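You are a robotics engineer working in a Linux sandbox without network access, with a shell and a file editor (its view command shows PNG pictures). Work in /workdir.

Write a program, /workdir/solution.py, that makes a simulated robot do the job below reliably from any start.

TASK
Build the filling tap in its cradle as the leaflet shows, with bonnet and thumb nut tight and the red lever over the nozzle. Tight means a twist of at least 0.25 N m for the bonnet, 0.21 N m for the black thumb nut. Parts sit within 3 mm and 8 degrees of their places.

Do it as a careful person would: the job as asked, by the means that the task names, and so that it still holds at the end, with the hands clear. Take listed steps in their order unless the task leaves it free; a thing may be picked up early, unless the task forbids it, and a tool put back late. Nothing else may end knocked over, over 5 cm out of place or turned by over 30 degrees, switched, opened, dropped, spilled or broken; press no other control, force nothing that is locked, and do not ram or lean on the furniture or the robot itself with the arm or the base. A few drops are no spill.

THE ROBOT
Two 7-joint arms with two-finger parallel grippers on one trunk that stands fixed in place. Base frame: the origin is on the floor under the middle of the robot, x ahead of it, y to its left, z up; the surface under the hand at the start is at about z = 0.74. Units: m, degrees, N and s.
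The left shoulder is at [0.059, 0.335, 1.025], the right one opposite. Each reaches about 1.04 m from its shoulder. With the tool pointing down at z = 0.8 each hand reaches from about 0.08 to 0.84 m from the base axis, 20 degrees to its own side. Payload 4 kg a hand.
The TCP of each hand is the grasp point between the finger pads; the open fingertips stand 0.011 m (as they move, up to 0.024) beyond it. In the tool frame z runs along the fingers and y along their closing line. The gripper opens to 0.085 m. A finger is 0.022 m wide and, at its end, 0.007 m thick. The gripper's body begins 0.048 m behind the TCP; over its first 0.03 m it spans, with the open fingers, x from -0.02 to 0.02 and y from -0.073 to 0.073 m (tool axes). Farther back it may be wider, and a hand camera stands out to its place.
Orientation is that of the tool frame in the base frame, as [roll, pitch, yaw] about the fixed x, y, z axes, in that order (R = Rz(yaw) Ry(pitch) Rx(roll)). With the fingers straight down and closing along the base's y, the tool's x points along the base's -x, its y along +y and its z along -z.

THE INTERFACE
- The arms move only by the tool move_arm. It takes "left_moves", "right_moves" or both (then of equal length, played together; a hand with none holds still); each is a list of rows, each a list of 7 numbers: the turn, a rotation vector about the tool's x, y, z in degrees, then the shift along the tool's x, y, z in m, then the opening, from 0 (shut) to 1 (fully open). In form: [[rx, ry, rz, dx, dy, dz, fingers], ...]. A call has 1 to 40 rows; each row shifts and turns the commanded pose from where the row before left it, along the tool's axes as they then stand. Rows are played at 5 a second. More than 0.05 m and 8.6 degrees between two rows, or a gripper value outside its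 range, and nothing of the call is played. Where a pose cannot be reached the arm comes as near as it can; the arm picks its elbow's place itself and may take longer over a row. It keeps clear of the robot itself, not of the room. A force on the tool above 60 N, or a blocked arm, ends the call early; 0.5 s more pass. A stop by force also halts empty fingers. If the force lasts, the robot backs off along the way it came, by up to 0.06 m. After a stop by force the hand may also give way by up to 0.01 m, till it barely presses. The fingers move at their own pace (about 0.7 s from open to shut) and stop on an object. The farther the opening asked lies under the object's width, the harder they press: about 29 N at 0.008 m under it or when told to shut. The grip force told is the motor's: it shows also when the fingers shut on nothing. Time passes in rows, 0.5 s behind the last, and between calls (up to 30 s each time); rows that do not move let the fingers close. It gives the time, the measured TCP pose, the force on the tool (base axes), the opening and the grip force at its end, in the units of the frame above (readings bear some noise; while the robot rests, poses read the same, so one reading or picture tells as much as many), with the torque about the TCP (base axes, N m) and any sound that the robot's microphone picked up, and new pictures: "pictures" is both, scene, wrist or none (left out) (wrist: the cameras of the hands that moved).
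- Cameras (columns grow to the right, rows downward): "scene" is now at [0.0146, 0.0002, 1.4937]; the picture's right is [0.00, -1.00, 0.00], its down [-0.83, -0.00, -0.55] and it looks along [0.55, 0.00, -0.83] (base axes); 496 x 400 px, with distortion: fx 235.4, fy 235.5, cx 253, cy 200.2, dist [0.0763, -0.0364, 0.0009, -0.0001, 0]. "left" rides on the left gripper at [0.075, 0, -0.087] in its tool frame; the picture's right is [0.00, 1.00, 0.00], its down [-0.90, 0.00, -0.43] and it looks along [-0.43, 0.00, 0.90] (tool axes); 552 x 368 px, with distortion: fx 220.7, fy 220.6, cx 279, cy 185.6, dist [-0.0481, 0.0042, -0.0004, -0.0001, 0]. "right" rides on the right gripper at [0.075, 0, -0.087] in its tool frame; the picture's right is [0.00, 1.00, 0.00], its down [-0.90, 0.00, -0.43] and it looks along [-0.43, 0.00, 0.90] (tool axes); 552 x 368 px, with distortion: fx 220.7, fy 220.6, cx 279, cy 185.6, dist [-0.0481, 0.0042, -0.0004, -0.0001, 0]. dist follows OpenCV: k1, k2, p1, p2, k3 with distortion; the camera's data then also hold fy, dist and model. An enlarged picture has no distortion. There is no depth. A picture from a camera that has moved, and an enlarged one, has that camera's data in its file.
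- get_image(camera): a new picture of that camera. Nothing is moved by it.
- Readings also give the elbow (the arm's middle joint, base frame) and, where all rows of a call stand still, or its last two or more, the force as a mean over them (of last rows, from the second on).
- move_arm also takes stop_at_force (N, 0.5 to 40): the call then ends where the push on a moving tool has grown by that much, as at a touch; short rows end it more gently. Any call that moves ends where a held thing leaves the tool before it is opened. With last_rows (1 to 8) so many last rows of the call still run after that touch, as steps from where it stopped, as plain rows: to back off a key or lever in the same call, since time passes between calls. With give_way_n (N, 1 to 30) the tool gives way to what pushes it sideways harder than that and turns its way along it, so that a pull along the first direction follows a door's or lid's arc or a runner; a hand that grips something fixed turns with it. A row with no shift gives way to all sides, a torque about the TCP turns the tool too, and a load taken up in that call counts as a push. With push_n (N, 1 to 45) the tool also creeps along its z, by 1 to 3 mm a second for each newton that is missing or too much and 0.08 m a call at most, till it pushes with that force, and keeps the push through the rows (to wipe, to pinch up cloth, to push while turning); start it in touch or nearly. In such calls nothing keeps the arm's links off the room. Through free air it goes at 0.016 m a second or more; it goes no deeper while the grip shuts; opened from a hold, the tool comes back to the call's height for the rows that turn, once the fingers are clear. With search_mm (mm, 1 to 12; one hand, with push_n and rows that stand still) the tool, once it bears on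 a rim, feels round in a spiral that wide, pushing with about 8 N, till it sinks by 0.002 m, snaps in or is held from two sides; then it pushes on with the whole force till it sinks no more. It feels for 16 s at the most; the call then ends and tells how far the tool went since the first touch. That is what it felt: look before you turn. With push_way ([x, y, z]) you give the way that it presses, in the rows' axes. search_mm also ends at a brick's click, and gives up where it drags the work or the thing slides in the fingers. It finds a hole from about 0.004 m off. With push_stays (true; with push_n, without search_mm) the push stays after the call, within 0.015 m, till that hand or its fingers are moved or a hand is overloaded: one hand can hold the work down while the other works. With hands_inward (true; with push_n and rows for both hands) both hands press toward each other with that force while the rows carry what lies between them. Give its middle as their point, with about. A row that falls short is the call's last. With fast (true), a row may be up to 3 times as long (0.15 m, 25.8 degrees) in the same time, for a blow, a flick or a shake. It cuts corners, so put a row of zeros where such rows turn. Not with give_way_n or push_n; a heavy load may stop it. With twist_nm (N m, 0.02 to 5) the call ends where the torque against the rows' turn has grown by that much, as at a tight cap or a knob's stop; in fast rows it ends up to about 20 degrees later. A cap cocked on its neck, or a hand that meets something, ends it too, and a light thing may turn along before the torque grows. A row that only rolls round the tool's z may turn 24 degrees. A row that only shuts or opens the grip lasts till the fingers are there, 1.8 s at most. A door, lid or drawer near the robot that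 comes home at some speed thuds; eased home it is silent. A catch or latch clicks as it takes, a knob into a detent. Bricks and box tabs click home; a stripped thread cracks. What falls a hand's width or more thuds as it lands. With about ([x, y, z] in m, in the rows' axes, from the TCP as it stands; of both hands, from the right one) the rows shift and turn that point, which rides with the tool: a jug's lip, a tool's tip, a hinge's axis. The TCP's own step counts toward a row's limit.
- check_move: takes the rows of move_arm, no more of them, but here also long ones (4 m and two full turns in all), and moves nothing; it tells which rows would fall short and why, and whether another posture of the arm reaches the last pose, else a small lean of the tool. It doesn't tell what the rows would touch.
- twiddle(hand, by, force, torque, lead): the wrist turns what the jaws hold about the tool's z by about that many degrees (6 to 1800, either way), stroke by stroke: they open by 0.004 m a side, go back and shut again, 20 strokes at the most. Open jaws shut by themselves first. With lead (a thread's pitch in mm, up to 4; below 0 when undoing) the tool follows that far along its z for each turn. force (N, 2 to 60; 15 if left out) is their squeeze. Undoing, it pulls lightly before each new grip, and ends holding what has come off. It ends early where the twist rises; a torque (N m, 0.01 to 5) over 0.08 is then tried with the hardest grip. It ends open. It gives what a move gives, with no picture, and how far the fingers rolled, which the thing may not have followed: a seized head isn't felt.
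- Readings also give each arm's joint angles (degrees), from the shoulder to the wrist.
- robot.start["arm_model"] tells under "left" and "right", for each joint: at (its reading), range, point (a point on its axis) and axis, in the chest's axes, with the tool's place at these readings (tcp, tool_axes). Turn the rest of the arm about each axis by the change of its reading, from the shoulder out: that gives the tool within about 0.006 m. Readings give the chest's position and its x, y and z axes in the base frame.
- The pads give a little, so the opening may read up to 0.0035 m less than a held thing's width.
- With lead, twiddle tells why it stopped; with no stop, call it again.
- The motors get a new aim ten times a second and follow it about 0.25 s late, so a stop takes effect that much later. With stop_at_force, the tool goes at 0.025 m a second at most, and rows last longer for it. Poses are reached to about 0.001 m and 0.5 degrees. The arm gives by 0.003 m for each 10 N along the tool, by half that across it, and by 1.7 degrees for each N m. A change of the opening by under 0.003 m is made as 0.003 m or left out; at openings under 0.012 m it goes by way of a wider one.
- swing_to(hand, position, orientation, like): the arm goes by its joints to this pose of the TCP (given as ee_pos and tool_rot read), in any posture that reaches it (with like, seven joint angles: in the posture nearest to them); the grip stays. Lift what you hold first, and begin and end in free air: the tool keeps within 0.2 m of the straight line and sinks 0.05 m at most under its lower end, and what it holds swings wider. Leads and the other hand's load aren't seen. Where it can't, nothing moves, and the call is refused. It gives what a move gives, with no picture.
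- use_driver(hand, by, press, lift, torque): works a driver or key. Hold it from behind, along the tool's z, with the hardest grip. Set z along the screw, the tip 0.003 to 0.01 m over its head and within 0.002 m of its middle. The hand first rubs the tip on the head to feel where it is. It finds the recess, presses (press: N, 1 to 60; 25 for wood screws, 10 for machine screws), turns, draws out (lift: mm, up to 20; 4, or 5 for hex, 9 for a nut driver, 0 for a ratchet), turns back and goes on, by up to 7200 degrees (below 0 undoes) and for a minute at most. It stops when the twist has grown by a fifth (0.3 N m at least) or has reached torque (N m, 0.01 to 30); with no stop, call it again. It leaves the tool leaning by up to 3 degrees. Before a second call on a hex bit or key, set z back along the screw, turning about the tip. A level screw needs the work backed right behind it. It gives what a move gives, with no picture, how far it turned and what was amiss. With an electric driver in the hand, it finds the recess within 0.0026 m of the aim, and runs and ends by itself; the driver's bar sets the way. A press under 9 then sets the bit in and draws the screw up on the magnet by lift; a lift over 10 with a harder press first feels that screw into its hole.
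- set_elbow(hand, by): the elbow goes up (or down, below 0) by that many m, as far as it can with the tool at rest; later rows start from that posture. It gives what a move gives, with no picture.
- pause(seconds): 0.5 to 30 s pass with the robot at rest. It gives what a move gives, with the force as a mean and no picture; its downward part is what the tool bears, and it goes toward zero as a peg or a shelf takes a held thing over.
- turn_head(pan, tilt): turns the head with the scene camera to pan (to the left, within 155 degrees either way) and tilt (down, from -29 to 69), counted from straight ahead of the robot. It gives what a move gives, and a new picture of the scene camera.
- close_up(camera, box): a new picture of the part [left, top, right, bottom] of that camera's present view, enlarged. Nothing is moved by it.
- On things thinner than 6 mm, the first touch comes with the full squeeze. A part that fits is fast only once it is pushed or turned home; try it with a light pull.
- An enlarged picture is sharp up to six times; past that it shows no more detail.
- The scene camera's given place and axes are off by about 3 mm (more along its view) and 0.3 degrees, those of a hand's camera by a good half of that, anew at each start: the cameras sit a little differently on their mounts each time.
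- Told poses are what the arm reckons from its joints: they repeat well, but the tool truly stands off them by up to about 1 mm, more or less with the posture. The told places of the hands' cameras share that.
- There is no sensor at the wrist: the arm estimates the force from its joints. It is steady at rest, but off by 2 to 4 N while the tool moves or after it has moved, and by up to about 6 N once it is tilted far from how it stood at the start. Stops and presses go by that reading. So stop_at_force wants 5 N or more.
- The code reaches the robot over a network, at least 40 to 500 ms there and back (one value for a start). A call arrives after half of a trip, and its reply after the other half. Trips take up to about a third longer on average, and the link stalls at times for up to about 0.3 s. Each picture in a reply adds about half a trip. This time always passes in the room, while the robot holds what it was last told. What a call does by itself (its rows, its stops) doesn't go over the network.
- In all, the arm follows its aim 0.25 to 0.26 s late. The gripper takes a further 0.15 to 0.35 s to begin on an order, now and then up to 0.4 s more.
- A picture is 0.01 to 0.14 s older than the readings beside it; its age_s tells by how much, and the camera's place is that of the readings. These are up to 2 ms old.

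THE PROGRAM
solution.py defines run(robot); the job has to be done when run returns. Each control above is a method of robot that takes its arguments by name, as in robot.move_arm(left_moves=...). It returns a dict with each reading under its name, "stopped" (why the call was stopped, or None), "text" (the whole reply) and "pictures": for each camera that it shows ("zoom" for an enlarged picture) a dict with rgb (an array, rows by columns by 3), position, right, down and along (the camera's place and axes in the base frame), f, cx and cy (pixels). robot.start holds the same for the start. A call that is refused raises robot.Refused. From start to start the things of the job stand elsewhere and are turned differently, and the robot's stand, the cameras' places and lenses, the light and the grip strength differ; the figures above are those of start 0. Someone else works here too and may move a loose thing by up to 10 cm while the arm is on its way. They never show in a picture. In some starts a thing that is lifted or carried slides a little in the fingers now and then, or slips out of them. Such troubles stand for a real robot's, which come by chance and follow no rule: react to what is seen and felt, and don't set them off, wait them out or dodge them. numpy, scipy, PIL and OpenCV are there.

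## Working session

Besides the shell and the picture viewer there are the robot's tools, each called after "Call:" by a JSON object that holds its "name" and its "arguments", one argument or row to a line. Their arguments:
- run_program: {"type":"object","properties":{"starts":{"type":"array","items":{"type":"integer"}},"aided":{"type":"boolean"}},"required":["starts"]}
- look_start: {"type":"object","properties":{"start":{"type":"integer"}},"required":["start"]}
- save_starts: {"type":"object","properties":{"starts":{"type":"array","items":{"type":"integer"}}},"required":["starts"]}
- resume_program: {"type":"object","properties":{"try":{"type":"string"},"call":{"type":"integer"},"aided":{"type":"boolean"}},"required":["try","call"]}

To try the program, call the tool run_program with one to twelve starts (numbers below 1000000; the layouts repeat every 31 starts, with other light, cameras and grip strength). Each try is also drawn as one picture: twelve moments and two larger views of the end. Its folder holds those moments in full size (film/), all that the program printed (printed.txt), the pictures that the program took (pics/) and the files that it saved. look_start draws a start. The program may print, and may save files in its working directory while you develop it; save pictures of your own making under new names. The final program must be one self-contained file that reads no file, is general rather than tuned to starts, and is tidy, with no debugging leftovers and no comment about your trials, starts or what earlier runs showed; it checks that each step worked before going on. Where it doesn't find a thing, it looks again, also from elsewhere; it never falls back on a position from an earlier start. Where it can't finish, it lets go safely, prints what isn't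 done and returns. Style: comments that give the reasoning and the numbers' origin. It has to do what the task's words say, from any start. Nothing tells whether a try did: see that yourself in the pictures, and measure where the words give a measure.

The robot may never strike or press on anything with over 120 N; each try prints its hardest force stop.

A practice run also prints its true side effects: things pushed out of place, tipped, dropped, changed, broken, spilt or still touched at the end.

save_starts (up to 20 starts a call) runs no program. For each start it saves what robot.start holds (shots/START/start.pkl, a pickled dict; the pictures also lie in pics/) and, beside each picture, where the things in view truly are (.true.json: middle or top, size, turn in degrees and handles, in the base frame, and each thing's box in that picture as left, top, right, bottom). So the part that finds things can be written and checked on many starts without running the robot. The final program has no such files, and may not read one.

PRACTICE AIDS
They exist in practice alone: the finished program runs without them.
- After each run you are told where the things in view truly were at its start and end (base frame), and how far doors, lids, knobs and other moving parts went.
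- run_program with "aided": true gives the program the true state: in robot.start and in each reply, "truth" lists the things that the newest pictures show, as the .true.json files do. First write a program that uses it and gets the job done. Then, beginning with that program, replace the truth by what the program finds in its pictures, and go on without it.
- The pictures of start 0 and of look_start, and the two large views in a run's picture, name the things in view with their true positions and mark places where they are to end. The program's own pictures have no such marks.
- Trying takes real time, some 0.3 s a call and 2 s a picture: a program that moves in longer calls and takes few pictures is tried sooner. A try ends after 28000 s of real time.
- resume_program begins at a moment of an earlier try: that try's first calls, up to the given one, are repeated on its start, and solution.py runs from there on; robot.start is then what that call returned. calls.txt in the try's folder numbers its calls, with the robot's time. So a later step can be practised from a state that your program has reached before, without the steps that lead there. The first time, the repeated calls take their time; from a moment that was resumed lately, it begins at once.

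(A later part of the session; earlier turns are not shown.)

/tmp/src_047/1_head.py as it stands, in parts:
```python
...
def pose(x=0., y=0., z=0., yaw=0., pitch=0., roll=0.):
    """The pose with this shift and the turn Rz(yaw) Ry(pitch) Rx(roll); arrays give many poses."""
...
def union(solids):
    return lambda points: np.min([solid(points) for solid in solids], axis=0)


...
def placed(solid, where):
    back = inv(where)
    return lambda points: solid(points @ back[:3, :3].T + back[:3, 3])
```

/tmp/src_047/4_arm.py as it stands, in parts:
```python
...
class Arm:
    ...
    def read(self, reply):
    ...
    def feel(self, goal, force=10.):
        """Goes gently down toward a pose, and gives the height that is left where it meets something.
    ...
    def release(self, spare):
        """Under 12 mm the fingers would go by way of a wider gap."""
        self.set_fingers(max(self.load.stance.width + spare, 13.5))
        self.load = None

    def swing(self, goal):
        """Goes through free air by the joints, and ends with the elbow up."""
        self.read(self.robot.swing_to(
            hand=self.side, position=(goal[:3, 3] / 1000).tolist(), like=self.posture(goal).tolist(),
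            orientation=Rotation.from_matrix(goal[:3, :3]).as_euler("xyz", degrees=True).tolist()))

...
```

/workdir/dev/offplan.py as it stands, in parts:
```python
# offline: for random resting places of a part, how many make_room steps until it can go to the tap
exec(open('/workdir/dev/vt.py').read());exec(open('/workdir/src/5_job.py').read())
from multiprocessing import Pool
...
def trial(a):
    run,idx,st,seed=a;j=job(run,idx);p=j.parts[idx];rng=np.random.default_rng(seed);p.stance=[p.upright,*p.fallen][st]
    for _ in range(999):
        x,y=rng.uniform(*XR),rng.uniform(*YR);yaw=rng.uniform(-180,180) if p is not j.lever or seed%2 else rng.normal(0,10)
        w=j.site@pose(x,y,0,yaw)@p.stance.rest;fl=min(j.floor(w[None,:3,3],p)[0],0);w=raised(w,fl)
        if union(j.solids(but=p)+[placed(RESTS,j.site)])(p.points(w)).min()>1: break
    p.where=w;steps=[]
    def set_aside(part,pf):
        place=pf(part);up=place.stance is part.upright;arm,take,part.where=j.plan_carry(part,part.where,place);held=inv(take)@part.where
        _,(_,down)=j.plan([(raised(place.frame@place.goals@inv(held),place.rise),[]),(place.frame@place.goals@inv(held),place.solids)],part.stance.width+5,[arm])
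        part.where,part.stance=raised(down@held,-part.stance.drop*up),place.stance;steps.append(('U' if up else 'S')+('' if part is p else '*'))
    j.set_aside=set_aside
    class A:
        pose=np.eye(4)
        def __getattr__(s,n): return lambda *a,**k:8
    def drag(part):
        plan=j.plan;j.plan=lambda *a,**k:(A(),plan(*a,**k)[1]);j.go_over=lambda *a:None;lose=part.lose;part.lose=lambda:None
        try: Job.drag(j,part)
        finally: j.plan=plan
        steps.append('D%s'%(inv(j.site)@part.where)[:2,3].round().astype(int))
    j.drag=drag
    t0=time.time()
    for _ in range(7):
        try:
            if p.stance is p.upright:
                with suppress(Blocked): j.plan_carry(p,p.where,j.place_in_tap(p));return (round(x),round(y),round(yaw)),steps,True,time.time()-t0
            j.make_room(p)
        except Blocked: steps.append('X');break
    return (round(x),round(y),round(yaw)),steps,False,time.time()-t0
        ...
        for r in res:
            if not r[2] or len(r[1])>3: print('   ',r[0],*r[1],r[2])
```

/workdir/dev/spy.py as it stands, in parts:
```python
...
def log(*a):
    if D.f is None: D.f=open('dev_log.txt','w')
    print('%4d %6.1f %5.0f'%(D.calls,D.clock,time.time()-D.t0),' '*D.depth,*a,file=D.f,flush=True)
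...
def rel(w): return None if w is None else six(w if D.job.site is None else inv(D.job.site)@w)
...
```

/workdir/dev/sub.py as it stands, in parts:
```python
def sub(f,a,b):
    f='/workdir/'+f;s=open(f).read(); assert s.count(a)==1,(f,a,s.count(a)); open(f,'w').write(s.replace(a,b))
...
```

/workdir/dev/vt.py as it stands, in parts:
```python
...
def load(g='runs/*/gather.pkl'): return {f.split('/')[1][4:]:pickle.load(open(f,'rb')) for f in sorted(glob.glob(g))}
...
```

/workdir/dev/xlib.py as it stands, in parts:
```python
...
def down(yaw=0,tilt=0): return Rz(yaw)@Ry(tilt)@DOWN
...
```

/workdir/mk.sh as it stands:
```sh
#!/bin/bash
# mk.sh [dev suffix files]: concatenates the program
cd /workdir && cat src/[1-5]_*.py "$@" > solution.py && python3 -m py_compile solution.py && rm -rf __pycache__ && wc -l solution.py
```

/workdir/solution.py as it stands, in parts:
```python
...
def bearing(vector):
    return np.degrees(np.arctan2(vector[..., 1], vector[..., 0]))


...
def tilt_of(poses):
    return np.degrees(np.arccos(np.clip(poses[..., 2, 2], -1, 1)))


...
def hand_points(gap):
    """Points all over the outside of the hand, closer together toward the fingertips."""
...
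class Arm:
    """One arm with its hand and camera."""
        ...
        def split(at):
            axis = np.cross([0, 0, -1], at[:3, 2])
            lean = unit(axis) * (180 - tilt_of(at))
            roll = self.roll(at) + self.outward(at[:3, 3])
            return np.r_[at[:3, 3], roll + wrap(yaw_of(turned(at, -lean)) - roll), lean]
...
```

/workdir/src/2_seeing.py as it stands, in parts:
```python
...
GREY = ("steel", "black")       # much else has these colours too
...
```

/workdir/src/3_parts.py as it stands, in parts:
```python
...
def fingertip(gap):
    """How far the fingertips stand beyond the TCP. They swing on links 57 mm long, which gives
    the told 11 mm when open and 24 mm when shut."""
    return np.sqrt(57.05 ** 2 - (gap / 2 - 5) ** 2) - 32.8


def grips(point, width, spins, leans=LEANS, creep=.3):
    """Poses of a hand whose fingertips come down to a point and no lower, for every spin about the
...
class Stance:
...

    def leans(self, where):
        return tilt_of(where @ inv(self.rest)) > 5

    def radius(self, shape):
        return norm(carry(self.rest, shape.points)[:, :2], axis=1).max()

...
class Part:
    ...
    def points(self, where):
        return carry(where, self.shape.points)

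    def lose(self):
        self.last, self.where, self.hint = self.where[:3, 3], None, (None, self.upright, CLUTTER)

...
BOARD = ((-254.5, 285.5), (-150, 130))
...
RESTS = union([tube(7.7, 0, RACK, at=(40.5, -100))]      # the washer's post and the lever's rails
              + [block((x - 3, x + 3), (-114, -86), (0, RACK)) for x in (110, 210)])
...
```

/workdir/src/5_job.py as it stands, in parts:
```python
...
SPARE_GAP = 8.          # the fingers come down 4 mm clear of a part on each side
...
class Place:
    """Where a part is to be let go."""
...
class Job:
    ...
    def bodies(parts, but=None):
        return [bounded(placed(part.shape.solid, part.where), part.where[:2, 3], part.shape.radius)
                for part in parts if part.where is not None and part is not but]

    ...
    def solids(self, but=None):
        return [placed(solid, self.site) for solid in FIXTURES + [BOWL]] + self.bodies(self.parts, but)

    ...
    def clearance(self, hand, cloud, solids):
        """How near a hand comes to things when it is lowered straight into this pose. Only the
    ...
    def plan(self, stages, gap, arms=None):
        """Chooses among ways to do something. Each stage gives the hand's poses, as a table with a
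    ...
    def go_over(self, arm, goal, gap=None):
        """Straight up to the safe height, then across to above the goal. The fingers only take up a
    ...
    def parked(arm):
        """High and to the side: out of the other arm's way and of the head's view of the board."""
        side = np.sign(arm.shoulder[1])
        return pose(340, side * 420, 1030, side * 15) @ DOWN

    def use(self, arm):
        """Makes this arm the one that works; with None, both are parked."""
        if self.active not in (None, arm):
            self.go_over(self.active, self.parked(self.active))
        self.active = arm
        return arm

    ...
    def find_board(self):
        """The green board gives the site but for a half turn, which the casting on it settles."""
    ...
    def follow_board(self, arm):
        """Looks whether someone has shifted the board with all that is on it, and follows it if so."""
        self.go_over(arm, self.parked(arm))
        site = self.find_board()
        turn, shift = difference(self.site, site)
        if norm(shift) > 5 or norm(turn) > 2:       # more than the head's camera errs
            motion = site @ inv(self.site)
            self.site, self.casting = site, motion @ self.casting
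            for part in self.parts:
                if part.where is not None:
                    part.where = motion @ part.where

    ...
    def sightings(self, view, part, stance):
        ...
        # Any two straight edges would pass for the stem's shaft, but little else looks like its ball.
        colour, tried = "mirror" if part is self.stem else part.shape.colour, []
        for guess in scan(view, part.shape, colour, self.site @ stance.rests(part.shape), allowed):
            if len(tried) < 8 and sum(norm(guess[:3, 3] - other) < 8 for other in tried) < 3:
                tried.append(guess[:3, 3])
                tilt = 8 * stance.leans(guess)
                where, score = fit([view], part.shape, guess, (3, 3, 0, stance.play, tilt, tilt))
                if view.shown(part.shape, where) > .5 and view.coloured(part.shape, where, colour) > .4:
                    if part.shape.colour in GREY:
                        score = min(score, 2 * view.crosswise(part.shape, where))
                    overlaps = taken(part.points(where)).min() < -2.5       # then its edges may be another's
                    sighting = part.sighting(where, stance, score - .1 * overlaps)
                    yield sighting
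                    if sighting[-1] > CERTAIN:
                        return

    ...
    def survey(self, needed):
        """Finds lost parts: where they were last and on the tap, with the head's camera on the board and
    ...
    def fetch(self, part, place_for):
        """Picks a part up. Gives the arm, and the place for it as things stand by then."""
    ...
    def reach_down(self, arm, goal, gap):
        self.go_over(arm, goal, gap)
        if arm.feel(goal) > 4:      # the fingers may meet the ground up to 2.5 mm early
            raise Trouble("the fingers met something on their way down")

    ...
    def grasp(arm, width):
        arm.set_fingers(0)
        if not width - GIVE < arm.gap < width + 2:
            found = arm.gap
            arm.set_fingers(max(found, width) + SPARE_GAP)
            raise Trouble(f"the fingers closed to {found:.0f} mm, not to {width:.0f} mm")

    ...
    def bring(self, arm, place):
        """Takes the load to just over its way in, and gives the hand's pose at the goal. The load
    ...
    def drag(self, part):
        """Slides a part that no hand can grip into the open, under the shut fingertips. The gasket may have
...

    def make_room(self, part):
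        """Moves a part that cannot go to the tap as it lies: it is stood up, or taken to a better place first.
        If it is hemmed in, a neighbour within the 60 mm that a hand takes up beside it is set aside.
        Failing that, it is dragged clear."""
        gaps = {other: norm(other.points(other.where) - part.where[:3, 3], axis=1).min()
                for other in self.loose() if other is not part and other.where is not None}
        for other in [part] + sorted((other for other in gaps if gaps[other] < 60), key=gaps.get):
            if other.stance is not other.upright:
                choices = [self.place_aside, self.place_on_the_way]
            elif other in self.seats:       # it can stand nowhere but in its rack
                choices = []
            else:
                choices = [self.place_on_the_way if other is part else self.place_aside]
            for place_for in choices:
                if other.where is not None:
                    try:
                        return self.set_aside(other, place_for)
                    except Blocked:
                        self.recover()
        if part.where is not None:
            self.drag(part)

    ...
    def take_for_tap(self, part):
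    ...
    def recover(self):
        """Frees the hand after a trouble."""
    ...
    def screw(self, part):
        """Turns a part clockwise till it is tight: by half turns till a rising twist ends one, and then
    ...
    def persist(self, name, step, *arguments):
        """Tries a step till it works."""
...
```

```bash
cd /workdir && pkill -f t3.py; python3 - <<'E'
exec(open('dev/sub.py').read())
sub('src/5_job.py','''                    if part.shape.colour in GREY:
                        score = min(''','''                    if colour in GREY:
                        score = min(''')
s=open('dev/offplan.py').read()
a=s.index("    for _ in range(999):");b=s.index("    p.where=w;steps=[]")
s=s[:a]+'''    for _ in range(999):
        side=seed%4;R_=p.stance.radius(p.shape);k=rng.uniform(1.05,1.8);th=np.degrees(np.arcsin(10/(k*R_)));u=(k-1)*R_
        along=rng.uniform(*BOARD[1-side%2]);edge=BOARD[side%2][side<2]
        x,y=(along,edge) if side%2 else (edge,along);yaw=th
        w=j.site@pose(x,y,0,90*side,th)@pose(x=u,yaw=rng.uniform(0,360))@p.stance.rest
        if union(j.solids(but=p)+[placed(RESTS,j.site)])(p.points(w)).min()>1: break
'''+s[b:]
s=s.replace("if not r[2] or len(r[1])>3:","if not r[2] or len(r[1])>1 or any('D' in q for q in r[1]):")
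open('dev/offlean.py','w').write(s)
E
export OMP_NUM_THREADS=1 OPENBLAS_NUM_THREADS=1; time timeout 550 python3 dev/offlean.py 041_start62 9:0,6:0,5:0,4:0 12
```

```text
black thumb nut 0 ok 12/12 mean steps 0.3 t 0
    (194, 130, 41) D[258  67] U True
brown collar 0 ok 11/12 mean steps 0.8 t 1
    (152, 130, 47) D[198  53] U True
    (7, 130, 35) U* D[53 56] D[98 56] U* D[161  -7] D[193 -39] U* False
yellow packing 0 ok 11/12 mean steps 1.0 t 1
    (182, 130, 38) D[205  48] D[283   3] True
    (-100, 130, 37) D[-88  92] D[-133   14] U* D[-109  -73] U* D[ -86 -160] U False
bonnet 0 ok 12/12 mean steps 0.2 t 0
real	0m15.675s
user	0m21.138s
sys	0m0.508s
```

```bash
cd /workdir && cat > dev/edge.py <<'E'

# practice patch: leans parts on the board's edge, then has the program fetch them again
def work(self):
    for arm in self.arms: arm.swing(self.parked(arm))
    self.site=self.find_board()
    for arm in self.arms: self.persist('cal',self.calibrate,arm)
    self.persist('search',self.survey,self.parts)
    rng=np.random.default_rng(int(abs(self.site[0,3]*100+self.site[1,3]*10)))
    def take(part):
        self.take_for_tap(part);log('GOT',part.name);print('got',part.name);self.recover()
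    nut=self.parts[9]
    todo=[nut] if nut.where is not None and nut.stance.leans(nut.where) else []
    todo+=[self.parts[k] for k in rng.permutation([9,6,5,8])[:3-len(todo)]]
    for part in todo:
        self.survey([part])
        if not part.stance.leans(part.where):
            if part.stance is not part.upright: continue
            R=part.upright.radius(part.shape);out=rng.uniform(.2,.55)*R
            xs=rng.uniform(-150,230)+np.arange(-60,61,20)
            def pf(part):
                g=(pose(xs,130+out,part.upright.drop+.5)[:,None]@part.upright.turns).reshape(-1,4,4)
                g=np.array([w for w in g if union(self.bodies(self.parts,but=part))((self.site@w)[None,:3,3])[0]>45])
                return Place(self.site,g,20,[lambda p:union(self.solids(but=part))(p)+6],part.upright)
            try:
                arm,place=self.fetch(part,pf);down=self.bring(arm,place);arm.feel(down);arm.release(8)
                log('PLACED',part.name,rel(down@arm.held));self.go_over(arm,arm.pose)
            except (Trouble,ValueError) as e: log('NOT PLACED',e);self.recover();continue
            part.where=down@arm.held;part.lose();part.last=None
        with suppress(Trouble): self.persist(part.name,take,part)
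Job.work=work
E
./mk.sh dev/spy.py dev/edge.py
```

```text
1925 solution.py
```

Call:
{"name": "run_program", "arguments": {
  "starts": [27,58,31,33,36,40]
}}

```text
start 27: the program ran to its end; ended at 4633 s after 1857 calls; force stops 0; side effects: none; picture: runs/049_start27/film.png
truly, at the start (base frame, m): seat ring middle [0.517, 0.175, 0.766], turned -90.0 degrees; seat ring middle [0.517, 0.12, 0.766], turned -90.0 degrees; ball stem middle [0.612, 0.217, 0.8], turned 138.0 degrees; bonnet gasket middle [0.686, 0.155, 0.76], turned -90.0 degrees; stem packing middle [0.567, -0.174, 0.755], turned -81.0 degrees; gland collar middle [0.554, -0.224, 0.753], turned 113.0 degrees; lever washer middle [0.511, -0.075, 0.759], turned -90.0 degrees; red lever middle [0.511, -0.193, 0.762], turned -90.0 degrees; bonnet middle [0.646, -0.239, 0.762], turned -113.0 degrees; black thumb nut middle [0.747, -0.236, 0.753], turned -97.0 degrees; valve casting middle [0.611, -0.051, 0.796], turned -90.0 degrees; green work board middle [0.601, -0.05, 0.761], turned -90.0 degrees
truly, at the end (base frame, m): seat ring middle [0.516, 0.175, 0.766], turned -90.0 degrees; seat ring middle [0.516, 0.12, 0.766], turned -90.0 degrees; ball stem middle [0.611, 0.217, 0.8], turned 138.0 degrees; bonnet gasket middle [0.685, 0.155, 0.76], turned -90.0 degrees; stem packing middle [0.752, -0.141, 0.745], turned 45.0 degrees; gland collar middle [0.748, 0.007, 0.749], turned -83.0 degrees; lever washer middle [0.51, -0.075, 0.759], turned -90.0 degrees; red lever middle [0.509, -0.193, 0.762], turned -90.0 degrees; bonnet middle [0.644, -0.239, 0.762], turned -114.0 degrees; black thumb nut middle [0.761, -0.231, 0.746], turned -108.0 degrees
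The black thumb nut: no hand can get at it.
The black thumb nut: no hand can get at it.
The black thumb nut: it is not to be felt where it was seen.
solution.py:1862: UserWarning: Gimbal lock detected. Setting third angle to zero since it is not possible to uniquely determine all angles.
  if name=='search' and lost: log('  found %.0fs'%(time.process_time()-t0),*['%s %s%s;'%(p.name.split()[-1],None if p.where is None else rel(p.where)[:4].round().astype(int),' FALLEN'*[p.upright,*p.fallen].index(p.stance)) for p in lost])
solution.py:1832: UserWarning: Gimbal lock detected. Setting third angle to zero since it is not possible to uniquely determine all angles.
  D.n+=1;n=shape_name(shape);log('fit#%d'%D.n,n,'%.2f'%s,rel(w),'spread',spread,'pics',[v.index for v in views])
The black thumb nut: it is not where it was seen before.
The black thumb nut: it is not where it was seen before.
The black thumb nut: it is not where it was seen before.
The black thumb nut: it is not where it was seen before.
The black thumb nut: it is not where it was seen before.
The black thumb nut: it is not where it was seen before.
The black thumb nut: it is not where it was seen before.
The black thumb nut: it is not where it was seen before.
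The black thumb nut: it is not to be seen.
The yellow packing: no hand can get at it.
The yellow packing: no hand can get at it.
The yellow packing: no hand can get at it.
The yellow packing: no hand can get at it.
The yellow packing: no hand can get at it.
The yellow packing: no hand can get at it.
The yellow packing: no hand can get at it.
The yellow packing: no hand can get at it.
The yellow packing: no hand can get at it.
The yellow packing: no hand can get at it.
The yellow packing: no hand can get at it.
The yellow packing: no hand can get at it.
The tap is built.
calls 1857 sim 4632.4 real 5268 built 0

start 58: the program ran to its end; ended at 4143 s after 1831 calls; force stops 0; side effects: none; picture: runs/049_start58/film.png
truly, at the start (base frame, m): seat ring middle [0.517, 0.175, 0.766], turned -90.0 degrees; seat ring middle [0.517, 0.12, 0.766], turned -90.0 degrees; ball stem middle [0.612, 0.217, 0.8], turned 138.0 degrees; bonnet gasket middle [0.686, 0.155, 0.76], turned -90.0 degrees; stem packing middle [0.567, -0.174, 0.755], turned -81.0 degrees; gland collar middle [0.554, -0.224, 0.753], turned 113.0 degrees; lever washer middle [0.511, -0.075, 0.759], turned -90.0 degrees; red lever middle [0.511, -0.193, 0.762], turned -90.0 degrees; bonnet middle [0.646, -0.239, 0.762], turned -113.0 degrees; black thumb nut middle [0.747, -0.236, 0.753], turned -97.0 degrees; valve casting middle [0.611, -0.051, 0.796], turned -90.0 degrees; green work board middle [0.601, -0.05, 0.761], turned -90.0 degrees
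truly, at the end (base frame, m): seat ring middle [0.516, 0.175, 0.766], turned -90.0 degrees; seat ring middle [0.515, 0.12, 0.766], turned -90.0 degrees; ball stem middle [0.611, 0.217, 0.8], turned 138.0 degrees; bonnet gasket middle [0.685, 0.155, 0.76], turned -90.0 degrees; stem packing middle [0.565, -0.174, 0.755], turned -82.0 degrees; gland collar middle [0.754, -0.15, 0.743], turned -77.0 degrees; lever washer middle [0.752, -0.074, 0.741], turned 33.0 degrees; red lever middle [0.509, -0.193, 0.762], turned -90.0 degrees; bonnet middle [0.644, -0.239, 0.762], turned -114.0 degrees; black thumb nut middle [0.758, -0.229, 0.746], turned -106.0 degrees
The black thumb nut: it is not to be felt where it was seen.
solution.py:1832: UserWarning: Gimbal lock detected. Setting third angle to zero since it is not possible to uniquely determine all angles.
  D.n+=1;n=shape_name(shape);log('fit#%d'%D.n,n,'%.2f'%s,rel(w),'spread',spread,'pics',[v.index for v in views])
The black thumb nut: it is not where it was seen before.
The black thumb nut: it is not where it was seen before.
The black thumb nut: it is not where it was seen before.
The black thumb nut: it is not where it was seen before.
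The black thumb nut: it is not where it was seen before.
The black thumb nut: it is not where it was seen before.
The black thumb nut: it is not where it was seen before.
The black thumb nut: it is not to be seen.
The black thumb nut: it is not where it was seen before.
The black thumb nut: it is not to be seen.
The black thumb nut: it is not to be seen.
The washer: no hand can get at it.
The washer: no hand can get at it.
The washer: no hand can get at it.
The washer: no hand can get at it.
The washer: no hand can get at it.
The washer: no hand can get at it.
The washer: no hand can get at it.
The washer: no hand can get at it.
The washer: no hand can get at it.
The washer: no hand can get at it.
The washer: no hand can get at it.
The washer: no hand can get at it.
The brown collar: it is not to be felt where it was seen.
The brown collar: no hand can get at it.
The brown collar: no hand can get at it.
The brown collar: no hand can get at it.
The brown collar: no hand can get at it.
The brown collar: no hand can get at it.
The brown collar: no hand can get at it.
The brown collar: no hand can get at it.
The brown collar: no hand can get at it.
The brown collar: no hand can get at it.
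The brown collar: no hand can get at it.
The brown collar: no hand can get at it.
The tap is built.
calls 1831 sim 4142.8 real 4794 built 0

start 31: the program ran to its end; ended at 2099 s after 980 calls; force stops 0; side effects: none; picture: runs/049_start31/film.png
truly, at the start (base frame, m): seat ring middle [0.567, 0.175, 0.766], turned -90.0 degrees; seat ring middle [0.567, 0.12, 0.766], turned -90.0 degrees; ball stem middle [0.524, -0.024, 0.8], turned -154.0 degrees; bonnet gasket middle [0.736, 0.155, 0.76], turned -90.0 degrees; stem packing middle [0.513, 0.053, 0.755], turned 12.0 degrees; gland collar middle [0.623, 0.099, 0.753], turned -84.0 degrees; lever washer middle [0.561, -0.075, 0.759], turned -90.0 degrees; red lever middle [0.561, -0.193, 0.762], turned -90.0 degrees; bonnet middle [0.679, -0.244, 0.762], turned -115.0 degrees; black thumb nut middle [0.736, -0.079, 0.756], turned 124.0 degrees; valve casting middle [0.661, -0.051, 0.796], turned -90.0 degrees; green work board middle [0.651, -0.05, 0.761], turned -90.0 degrees
truly, at the end (base frame, m): seat ring middle [0.46, 0.137, 0.766], turned -79.0 degrees; seat ring middle [0.472, 0.083, 0.766], turned -79.0 degrees; ball stem middle [0.457, -0.066, 0.8], turned -143.0 degrees; bonnet gasket middle [0.496, -0.013, 0.752], turned -80.0 degrees; stem packing middle [0.432, 0.008, 0.755], turned 23.0 degrees; gland collar middle [0.752, -0.111, 0.743], turned 173.0 degrees; lever washer middle [0.715, -0.195, 0.751], turned -94.0 degrees; red lever middle [0.526, -0.225, 0.762], turned -79.0 degrees; bonnet middle [0.651, -0.253, 0.762], turned -105.0 degrees; black thumb nut middle [0.676, -0.08, 0.756], turned 134.0 degrees
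The brown collar: it is not to be felt where it was seen.
The brown collar: no hand can get at it.
The brown collar: no hand can get at it.
The brown collar: no hand can get at it.
The brown collar: no hand can get at it.
The brown collar: no hand can get at it.
The brown collar: no hand can get at it.
The brown collar: no hand can get at it.
The brown collar: no hand can get at it.
The brown collar: no hand can get at it.
The brown collar: no hand can get at it.
The brown collar: no hand can get at it.
got washer
The tap is built.
calls 980 sim 2099.1 real 2962 built 0

start 33: the program ran to its end; ended at 3100 s after 1475 calls; force stops 1, the hardest at 60 N; side effects: none; picture: runs/049_start33/film.png
truly, at the start (base frame, m): seat ring middle [0.617, 0.275, 0.766], turned -90.0 degrees; seat ring middle [0.617, 0.22, 0.766], turned -90.0 degrees; ball stem middle [0.664, 0.216, 0.8], turned -4.0 degrees; bonnet gasket middle [0.786, 0.255, 0.76], turned -90.0 degrees; stem packing middle [0.567, 0.072, 0.755], turned -63.0 degrees; gland collar middle [0.564, 0.131, 0.753], turned -131.0 degrees; lever washer middle [0.611, 0.025, 0.759], turned -90.0 degrees; red lever middle [0.611, -0.093, 0.762], turned -90.0 degrees; bonnet middle [0.807, -0.072, 0.762], turned -3.0 degrees; black thumb nut middle [0.693, -0.085, 0.756], turned -78.0 degrees; valve casting middle [0.711, 0.049, 0.796], turned -90.0 degrees; green work board middle [0.701, 0.05, 0.761], turned -90.0 degrees
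truly, at the end (base frame, m): seat ring middle [0.613, 0.274, 0.766], turned -90.0 degrees; seat ring middle [0.613, 0.219, 0.766], turned -90.0 degrees; ball stem middle [0.66, 0.215, 0.8], turned -3.0 degrees; bonnet gasket middle [0.782, 0.255, 0.76], turned -90.0 degrees; stem packing middle [0.866, 0.155, 0.745], turned -85.0 degrees; gland collar middle [0.561, 0.13, 0.753], turned -131.0 degrees; lever washer middle [0.779, -0.179, 0.751], turned -178.0 degrees; red lever middle [0.608, -0.094, 0.762], turned -90.0 degrees; bonnet middle [0.804, -0.072, 0.762], turned -3.0 degrees; black thumb nut middle [0.854, 0.129, 0.749], turned 16.0 degrees; blue water sample middle [0.496, -0.695, 0.754], turned -178.0 degrees
The black thumb nut: it is not to be felt where it was seen.
The black thumb nut: it is not where it was seen before.
The black thumb nut: it is not to be felt where it was seen.
solution.py:1832: UserWarning: Gimbal lock detected. Setting third angle to zero since it is not possible to uniquely determine all angles.
  D.n+=1;n=shape_name(shape);log('fit#%d'%D.n,n,'%.2f'%s,rel(w),'spread',spread,'pics',[v.index for v in views])
The black thumb nut: it is not where it was seen before.
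The black thumb nut: it is not where it was seen before.
The black thumb nut: it is not where it was seen before.
The black thumb nut: it is not where it was seen before.
The black thumb nut: it is not where it was seen before.
The black thumb nut: it is not to be seen.
The black thumb nut: it is not where it was seen before.
The black thumb nut: the left arm stopped in row 15 (left hand): the arm was blocked (upper arm on something outside); the commanded pose is now the measured one.
The black thumb nut: the left arm stopped in row 14 (left hand): the arm was blocked (upper arm on something outside); the commanded pose is now the measured one.
The washer: no hand can get at it.
The washer: no hand can get at it.
The washer: no hand can get at it.
The washer: no hand can get at it.
The washer: no hand can get at it.
The washer: no hand can get at it.
The washer: no hand can get at it.
The washer: no hand can get at it.
The washer: no hand can get at it.
The washer: no hand can get at it.
The washer: no hand can get at it.
The washer: no hand can get at it.
The yellow packing: it is not to be felt where it was seen.
The yellow packing: it is not where it was seen before.
The yellow packing: it is not to be seen.
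The yellow packing: it is not to be seen.
The yellow packing: it is not to be seen.
The yellow packing: it is not to be seen.
The yellow packing: it is not to be seen.
The yellow packing: it is not to be seen.
The yellow packing: it is not to be seen.
The yellow packing: it is not to be seen.
The yellow packing: it is not to be seen.
The yellow packing: it is not to be seen.
The tap is built.
calls 1475 sim 3099.2 real 3121 built 0

start 36: the program ran to its end; ended at 2611 s after 1136 calls; force stops 0; side effects: none; picture: runs/049_start36/film.png
truly, at the start (base frame, m): seat ring middle [0.567, 0.175, 0.766], turned -90.0 degrees; seat ring middle [0.567, 0.12, 0.766], turned -90.0 degrees; ball stem middle [0.516, 0.062, 0.8], turned 167.0 degrees; bonnet gasket middle [0.736, 0.155, 0.76], turned -90.0 degrees; stem packing middle [0.61, 0.207, 0.755], turned -54.0 degrees; gland collar middle [0.529, -0.052, 0.753], turned -51.0 degrees; lever washer middle [0.561, -0.075, 0.759], turned -90.0 degrees; red lever middle [0.561, -0.193, 0.762], turned -90.0 degrees; bonnet middle [0.75, -0.093, 0.762], turned -85.0 degrees; black thumb nut middle [0.761, -0.008, 0.756], turned 29.0 degrees; valve casting middle [0.661, -0.051, 0.796], turned -90.0 degrees; green work board middle [0.651, -0.05, 0.761], turned -90.0 degrees
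truly, at the end (base frame, m): seat ring middle [0.565, 0.174, 0.766], turned -90.0 degrees; seat ring middle [0.565, 0.119, 0.766], turned -90.0 degrees; ball stem middle [0.514, 0.061, 0.8], turned 167.0 degrees; bonnet gasket middle [0.731, -0.221, 0.752], turned -58.0 degrees; stem packing middle [0.801, 0.076, 0.745], turned 105.0 degrees; gland collar middle [0.592, -0.004, 0.753], turned -53.0 degrees; lever washer middle [0.801, 0.097, 0.741], turned -27.0 degrees; red lever middle [0.56, -0.194, 0.762], turned -90.0 degrees; bonnet middle [0.748, -0.094, 0.762], turned -85.0 degrees; black thumb nut middle [0.759, -0.009, 0.756], turned 29.0 degrees
The yellow packing: it is not where it was seen before.
solution.py:1862: UserWarning: Gimbal lock detected. Setting third angle to zero since it is not possible to uniquely determine all angles.
  if name=='search' and lost: log('  found %.0fs'%(time.process_time()-t0),*['%s %s%s;'%(p.name.split()[-1],None if p.where is None else rel(p.where)[:4].round().astype(int),' FALLEN'*[p.upright,*p.fallen].index(p.stance)) for p in lost])
solution.py:1832: UserWarning: Gimbal lock detected. Setting third angle to zero since it is not possible to uniquely determine all angles.
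  D.n+=1;n=shape_name(shape);log('fit#%d'%D.n,n,'%.2f'%s,rel(w),'spread',spread,'pics',[v.index for v in views])
The yellow packing: no hand can get at it.
The yellow packing: no hand can get at it.
The yellow packing: no hand can get at it.
The yellow packing: no hand can get at it.
The yellow packing: no hand can get at it.
The yellow packing: no hand can get at it.
The yellow packing: no hand can get at it.
The yellow packing: no hand can get at it.
The yellow packing: no hand can get at it.
The yellow packing: no hand can get at it.
The yellow packing: no hand can get at it.
The washer: it is not where it was seen before.
The washer: no hand can get at it.
The washer: no hand can get at it.
The washer: no hand can get at it.
The washer: no hand can get at it.
The washer: no hand can get at it.
The washer: no hand can get at it.
The washer: no hand can get at it.
The washer: no hand can get at it.
The washer: no hand can get at it.
The washer: no hand can get at it.
The washer: no hand can get at it.
The tap is built.
calls 1136 sim 2610.4 real 3146 built 0

start 40: the program ran to its end; ended at 2309 s after 932 calls; force stops 0; side effects: none; picture: runs/049_start40/film.png
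truly, at the start (base frame, m): seat ring middle [0.517, 0.175, 0.766], turned -90.0 degrees; seat ring middle [0.517, 0.12, 0.766], turned -90.0 degrees; ball stem middle [0.572, 0.199, 0.8], turned -54.0 degrees; bonnet gasket middle [0.686, 0.155, 0.76], turned -90.0 degrees; stem packing middle [0.469, 0.08, 0.755], turned -175.0 degrees; gland collar middle [0.477, -0.005, 0.753], turned -164.0 degrees; lever washer middle [0.511, -0.075, 0.759], turned -90.0 degrees; red lever middle [0.511, -0.193, 0.762], turned -90.0 degrees; bonnet middle [0.711, -0.129, 0.762], turned 36.0 degrees; black thumb nut middle [0.608, -0.187, 0.756], turned -78.0 degrees; valve casting middle [0.611, -0.051, 0.796], turned -90.0 degrees; green work board middle [0.601, -0.05, 0.761], turned -90.0 degrees
truly, at the end (base frame, m): seat ring middle [0.408, 0.131, 0.766], turned -78.0 degrees; seat ring middle [0.419, 0.077, 0.766], turned -78.0 degrees; ball stem middle [0.459, 0.166, 0.8], turned -43.0 degrees; bonnet gasket middle [0.579, 0.145, 0.76], turned -79.0 degrees; stem packing middle [0.381, 0.028, 0.755], turned -163.0 degrees; gland collar middle [0.746, 0.077, 0.743], turned 63.0 degrees; lever washer middle [0.453, -0.115, 0.759], turned -78.0 degrees; red lever middle [0.477, -0.231, 0.762], turned -78.0 degrees; bonnet middle [0.66, -0.128, 0.762], turned 48.0 degrees; black thumb nut middle [0.571, -0.206, 0.756], turned -67.0 degrees; valve casting middle [0.547, -0.072, 0.796], turned -78.0 degrees; green work board middle [0.536, -0.073, 0.761], turned -78.0 degrees
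The brown collar: no hand can get at it.
The brown collar: no hand can get at it.
The brown collar: no hand can get at it.
The brown collar: no hand can get at it.
The brown collar: no hand can get at it.
The brown collar: no hand can get at it.
The brown collar: no hand can get at it.
The brown collar: no hand can get at it.
The brown collar: no hand can get at it.
The brown collar: no hand can get at it.
The brown collar: no hand can get at it.
The brown collar: no hand can get at it.
The tap is built.
calls 932 sim 2309.2 real 3323 built 0
```

```bash
cd /workdir; grep -v "^ *[0-9]* *[0-9.]* *[0-9]* *\. \|fit#" runs/049_start58/dev_log.txt | sed -n 20,75p | cut -c1-220
```

```text
  39  108.2   185     < plan [right, [[ 25.    90.    26.37 120.     0.   180.  ], [   0.      0.    130.07  119.5     0.   -180.  ]], 0.03]
  39  108.2   185     < plan [right, [[   5.     90.     26.37  120.      0.   -180.  ], [   0.      0.    130.07  119.5     0.   -180.  ]], 0.03]
  39  108.2   185     < plan [right, [[-15.    90.    26.37 120.     0.   180.  ], [   0.      0.    130.07  119.5     0.   -180.  ]], 0.03]
  39  108.2   185     < plan [right, [[145.    90.    26.37  90.     0.   180.  ], [   0.      0.    130.07  119.5     0.   -180.  ]], 0.03]
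  39  108.2   185     < plan [right, [[ 85.    70.    26.37 105.     0.   180.  ], [   0.      0.    130.07  119.5     0.   -180.  ]], 0.02]
  39  108.2   185     TROUBLE plan no hand can get at it
  39  108.2   185     > inspect [black thumb nut, right, 0]
  44  115.9   193     < plan [right, [[ 45.    90.    26.37  90.     0.   180.  ], [   0.      0.    130.07  119.5     0.   -180.  ]], 0.04]
  44  115.9   193     < plan [right, [[ 25.    90.    26.37 120.     0.   180.  ], [   0.      0.    130.07  119.5     0.   -180.  ]], 0.02]
  44  115.9   193     < plan [right, [[   5.     90.     26.37  120.      0.   -180.  ], [   0.      0.    130.07  119.5     0.   -180.  ]], 0.02]
  44  115.9   193     < plan [right, [[-15.    90.    26.37 120.     0.   180.  ], [   0.      0.    130.07  119.5     0.   -180.  ]], 0.02]
  44  115.9   193     < plan [right, [[145.    90.    26.37  90.     0.   180.  ], [   0.      0.    130.07  119.5     0.   -180.  ]], 0.03]
  44  115.9   193     < plan [right, [[ 85.    70.    26.37 105.     0.   180.  ], [   0.      0.    130.07  119.5     0.   -180.  ]], 0.02]
  44  115.9   193     TROUBLE plan no hand can get at it
  44  115.9   193    TROUBLE fetch no hand can get at it
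  44  115.9   193   TROUBLE set_aside no hand can get at it
  44  115.9   193   > drag [black thumb nut]
  44  115.9   195    < plan [right, [[ 198.9   127.46   44.98 -120.38    0.    180.  ], [ 166.87   95.85   44.98 -120.38    0.    180.  ]], 0.97]
  52  144.5   239     found 1s nut [194 137  -1  90];
  52  144.5   239  > fetch [black thumb nut]
  52  144.5   239   TROUBLE plan no hand can get at it
  52  144.5   239   > inspect [black thumb nut, right, 0]
  57  151.4   247   TROUBLE plan no hand can get at it
  57  151.4   247  TROUBLE fetch no hand can get at it
  57  151.4   247  > make_room [black thumb nut]
  57  151.4   247   > set_aside [black thumb nut]
  57  151.4   247    > fetch [black thumb nut]
  57  151.4   247     < plan [right, [[ 45.    90.    26.37  90.     0.   180.  ], [   0.      0.    130.07  119.5     0.   -180.  ]], 0.04]
  57  151.4   247     < plan [right, [[ 25.    90.    26.37 120.     0.   180.  ], [   0.      0.    130.07  119.5     0.   -180.  ]], 0.02]
  57  151.4   247     < plan [right, [[   5.     90.     26.37  120.      0.   -180.  ], [   0.      0.    130.07  119.5     0.   -180.  ]], 0.02]
  57  151.4   247     < plan [right, [[  5.    90.    26.37 120.     0.   180.  ], [   0.      0.    130.07  119.5     0.   -180.  ]], 0.02]
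  57  151.4   247     < plan [right, [[145.    90.    26.37  90.     0.   180.  ], [   0.      0.    130.07  119.5     0.   -180.  ]], 0.03]
  57  151.4   247     < plan [right, [[ 85.    70.    26.37 105.     0.   180.  ], [   0.      0.    130.07  119.5     0.   -180.  ]], 0.02]
  57  151.4   248     TROUBLE plan no hand can get at it
  57  151.4   248     > inspect [black thumb nut, right, 0]
  62  160.1   256     < plan [right, [[ 45.    90.    26.37  90.     0.   180.  ], [   0.      0.    130.07  119.5     0.   -180.  ]], 0.04]
  62  160.1   256     < plan [right, [[ 25.    90.    26.37 120.     0.   180.  ], [   0.      0.    130.07  119.5     0.   -180.  ]], 0.02]
  62  160.1   256     < plan [right, [[   5.     90.     26.37  120.      0.   -180.  ], [   0.      0.    130.07  119.5     0.   -180.  ]], 0.02]
  62  160.1   256     < plan [right, [[  5.    90.    26.37 120.     0.   180.  ], [   0.      0.    130.07  119.5     0.   -180.  ]], 0.02]
  62  160.1   256     < plan [right, [[145.    90.    26.37  90.     0.   180.  ], [   0.      0.    130.07  119.5     0.   -180.  ]], 0.03]
  62  160.1   256     < plan [right, [[ 85.    70.    26.37 105.     0.   180.  ], [   0.      0.    130.07  119.5     0.   -180.  ]], 0.02]
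  62  160.1   258     TROUBLE plan no hand can get at it
  62  160.1   258    TROUBLE fetch no hand can get at it
  62  160.1   258   TROUBLE set_aside no hand can get at it
  62  160.1   258   > drag [black thumb nut]
  62  160.1   259    < plan [right, [[192.92 130.16  39.88  89.62 -14.   180.  ], [224.52  98.13  39.88  89.62 -14.   180.  ]], 1.37]
  71  186.4   294     found 1s nut [196 138  -1  92];
  71  186.4   294  > fetch [black thumb nut]
  71  186.4   294   TROUBLE plan no hand can get at it
  71  186.4   294   > inspect [black thumb nut, right, 0]
  76  192.7   301   TROUBLE plan no hand can get at it
  76  192.7   301  TROUBLE fetch no hand can get at it
  76  192.7   301  > make_room [black thumb nut]
  76  192.7   301   > set_aside [black thumb nut]
  76  192.7   301    > fetch [black thumb nut]
  76  192.7   301     < plan [right, [[ 45.    90.    26.37  90.     0.   180.  ], [   0.      0.    130.07  119.5     0.   -180.  ]], 0.05]
```

```bash
cd /workdir && cp /tmp/solution_047.py solution.py && python3 - <<'E'
import glob,os,time
for r in '041','047':
    for d in sorted(glob.glob('runs/%s_*'%r)):
        ts=[os.path.getmtime(f) for f in glob.glob(d+'/**',recursive=True) if os.path.isfile(f)]
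        print(d,time.strftime('%H:%M',time.gmtime(min(ts))),time.strftime('%H:%M',time.gmtime(max(ts))),open(d+'/calls.txt').read().split('\n')[-2][:22],open(d+'/printed.txt').read().strip().split('\n')[-1][:45])
exec(open('dev/sub.py').read())
sub('src/5_job.py','''    def make_room(self, part):''','''    def lift_off(self, part):
        """Lifts a round part off the board's edge, with the pads along its slope and the fingertips just
        over the board. Put down as it hangs, it flops level."""
        width, downhill = part.stance.width, bearing((part.where @ inv(part.stance.rest))[:3, 2])
        middle = part.points(part.where).mean(0)
        hands = grips((*middle[:2], self.site[2, 3] + .5), width, (downhill, downhill + 180))
        arm, (take,) = self.plan([(hands, self.solids(but=part))], width + SPARE_GAP)
        self.reach_down(self.use(arm), take, width + SPARE_GAP)
        self.grasp(arm, width)
        arm.load, arm.held = part, inv(take) @ part.where
        part.lose()
        self.recover()

    def make_room(self, part):''')
sub('src/5_job.py','''        Failing that, it is dragged clear."""''','''        Failing that, it is dragged clear; but not when it leans steeply, as it would slide down behind the edge."""''')
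sub('src/5_job.py','''        if part.where is not None:
            self.drag(part)''','''        if part.where is not None:
            (self.lift_off if part.stance.leans(part.where, 20) else self.drag)(part)''')
sub('src/3_parts.py','''    def leans(self, where):
        return tilt_of(where @ inv(self.rest)) > 5''','''    def leans(self, where, by=5.):
        return tilt_of(where @ inv(self.rest)) > by''')
E
cat src/[1-5]_*.py > /tmp/new.py; awk 'length>120{print FILENAME":"FNR}' /tmp/new.py
cat > /tmp/t5.py <<'E'
exec(open('/workdir/dev/vt.py').read());exec(open('/workdir/src/5_job.py').read())
class R: pass
r=R();r.start=pickle.load(open('/workdir/shots/12/start.pkl','rb'));j=Job(r)
j.site=j.casting=pickle.load(open('/tmp/site27.pkl','rb'))[0]
for p in j.parts[:9]: p.built=True;p.where=j.site@p.home
nut=j.parts[9];j.use=lambda a:a;j.grasp=lambda *a:None;j.recover=lambda:None
j.reach_down=lambda arm,t,g:print(arm.side,(inv(j.site)@t@[0,0,fingertip(30),1])[:3],'lean',180-tilt_of(t),'clear',j.clearance(t,hand_points(g),j.solids(but=nut)))
nut.where=j.site@pose(201,133,0,roll=-39);j.lift_off(nut)
# screw logic on a stand-in arm
class A:
    shoulder=j.arms[0].shoulder;pose=np.eye(4);twist=0;n=0;log=[]
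    outward=lambda s,p:0.;within_reach=lambda s,g:g;move=ease=lambda s,*a:None
    def push(s,*a,**k): s.n+=1;s.log.append('h');s.twist=.4*(s.n==2);return s.n<5
    def play(s,*a): s.log.append('.');s.twist=.5*(s.n>=5)
    def set_fingers(s,g): s.twist=0
j.active=A();nut.where=j.site@nut.home;j.reach_down=lambda *a:None;j.look_at_tap=lambda p:p.home;j.screw(nut);print(''.join(A.log))
E
timeout 60 python3 /tmp/t5.py
```

```text
runs/041_start111 00:00 23:52 539 1199.2 s move_arm calls 539 sim 1199.2 real 2803 built 10
runs/041_start62 00:00 23:45 402 1071.0 s move_arm calls 402 sim 1071.0 real 2400 built 10
runs/041_start64 00:00 23:52 417 1070.8 s move_arm calls 417 sim 1070.8 real 2853 built 10
runs/041_start65 00:00 23:48 446 1091.6 s move_arm calls 446 sim 1091.6 real 2571 built 10
runs/041_start66 00:00 23:47 442 1011.0 s move_arm calls 442 sim 1011.0 real 2482 built 10
runs/041_start67 00:00 23:44 441 1010.1 s move_arm calls 441 sim 1010.1 real 2341 built 10
runs/041_start68 00:00 23:48 428 1064.3 s move_arm calls 428 sim 1064.3 real 2566 built 10
runs/041_start69 00:00 23:51 503 1261.6 s move_arm calls 503 sim 1261.6 real 2750 built 10
runs/041_start71 00:00 23:45 416 939.0 s move_arm calls 416 sim 939.0 real 2408 built 10
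runs/041_start94 00:00 23:57 447 1169.5 s move_arm calls 447 sim 1169.5 real 3177 built 10
runs/047_start21 00:00 03:22 572 1243.2 s move_arm The tap is built.
runs/047_start22 00:00 03:12 407 907.6 s move_arm The tap is built.
runs/047_start23 00:00 03:17 469 1048.0 s move_arm The tap is built.
runs/047_start24 00:00 03:20 501 1043.9 s move_arm The tap is built.
runs/047_start25 00:00 03:11 416 916.1 s move_arm The tap is built.
runs/047_start26 00:00 03:19 479 1142.5 s move_arm The tap is built.
runs/047_start27 00:00 03:17 609 1322.5 s move_arm The tap is not finished: the black thumb nut 
runs/047_start28 00:00 03:18 478 990.8 s move_arm The tap is built.
runs/047_start29 00:00 03:13 471 995.1 s move_arm The tap is built.
runs/047_start30 00:00 03:16 484 1014.1 s move_arm The tap is built.
right [201.01 142.22   3.9 ] lean 17.99999999999997 clear 2.941166745344477
hh...hhh.
```

```bash
cd /workdir && cat > /tmp/guard.py <<'E'


class OutOfTime(Exception):
    """The time allowed for the job is over."""


def run(robot, job=run, read=Arm.read):
    """Does the job, but for no more than 57 minutes of real time."""
    import time
    end = time.time() + 57 * 60

    def read_in_time(arm, reply):
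        if time.time() > end:
            raise OutOfTime
        read(arm, reply)

    Arm.read = read_in_time
    try:
        job(robot)
    except OutOfTime:
        print("The tap is not finished: the time is over.")
E
./mk.sh && cp solution.py /tmp/solution_050.py && ./mk.sh /tmp/guard.py && python3 -c "
import runpy;d=runpy.run_path('solution.py');print(d['run'].__defaults__)"
```

```text
1774 solution.py
1795 solution.py
(<function run at 0x7f75ad27d1c0>, <function Arm.read at 0x7f75ad27c400>)
```

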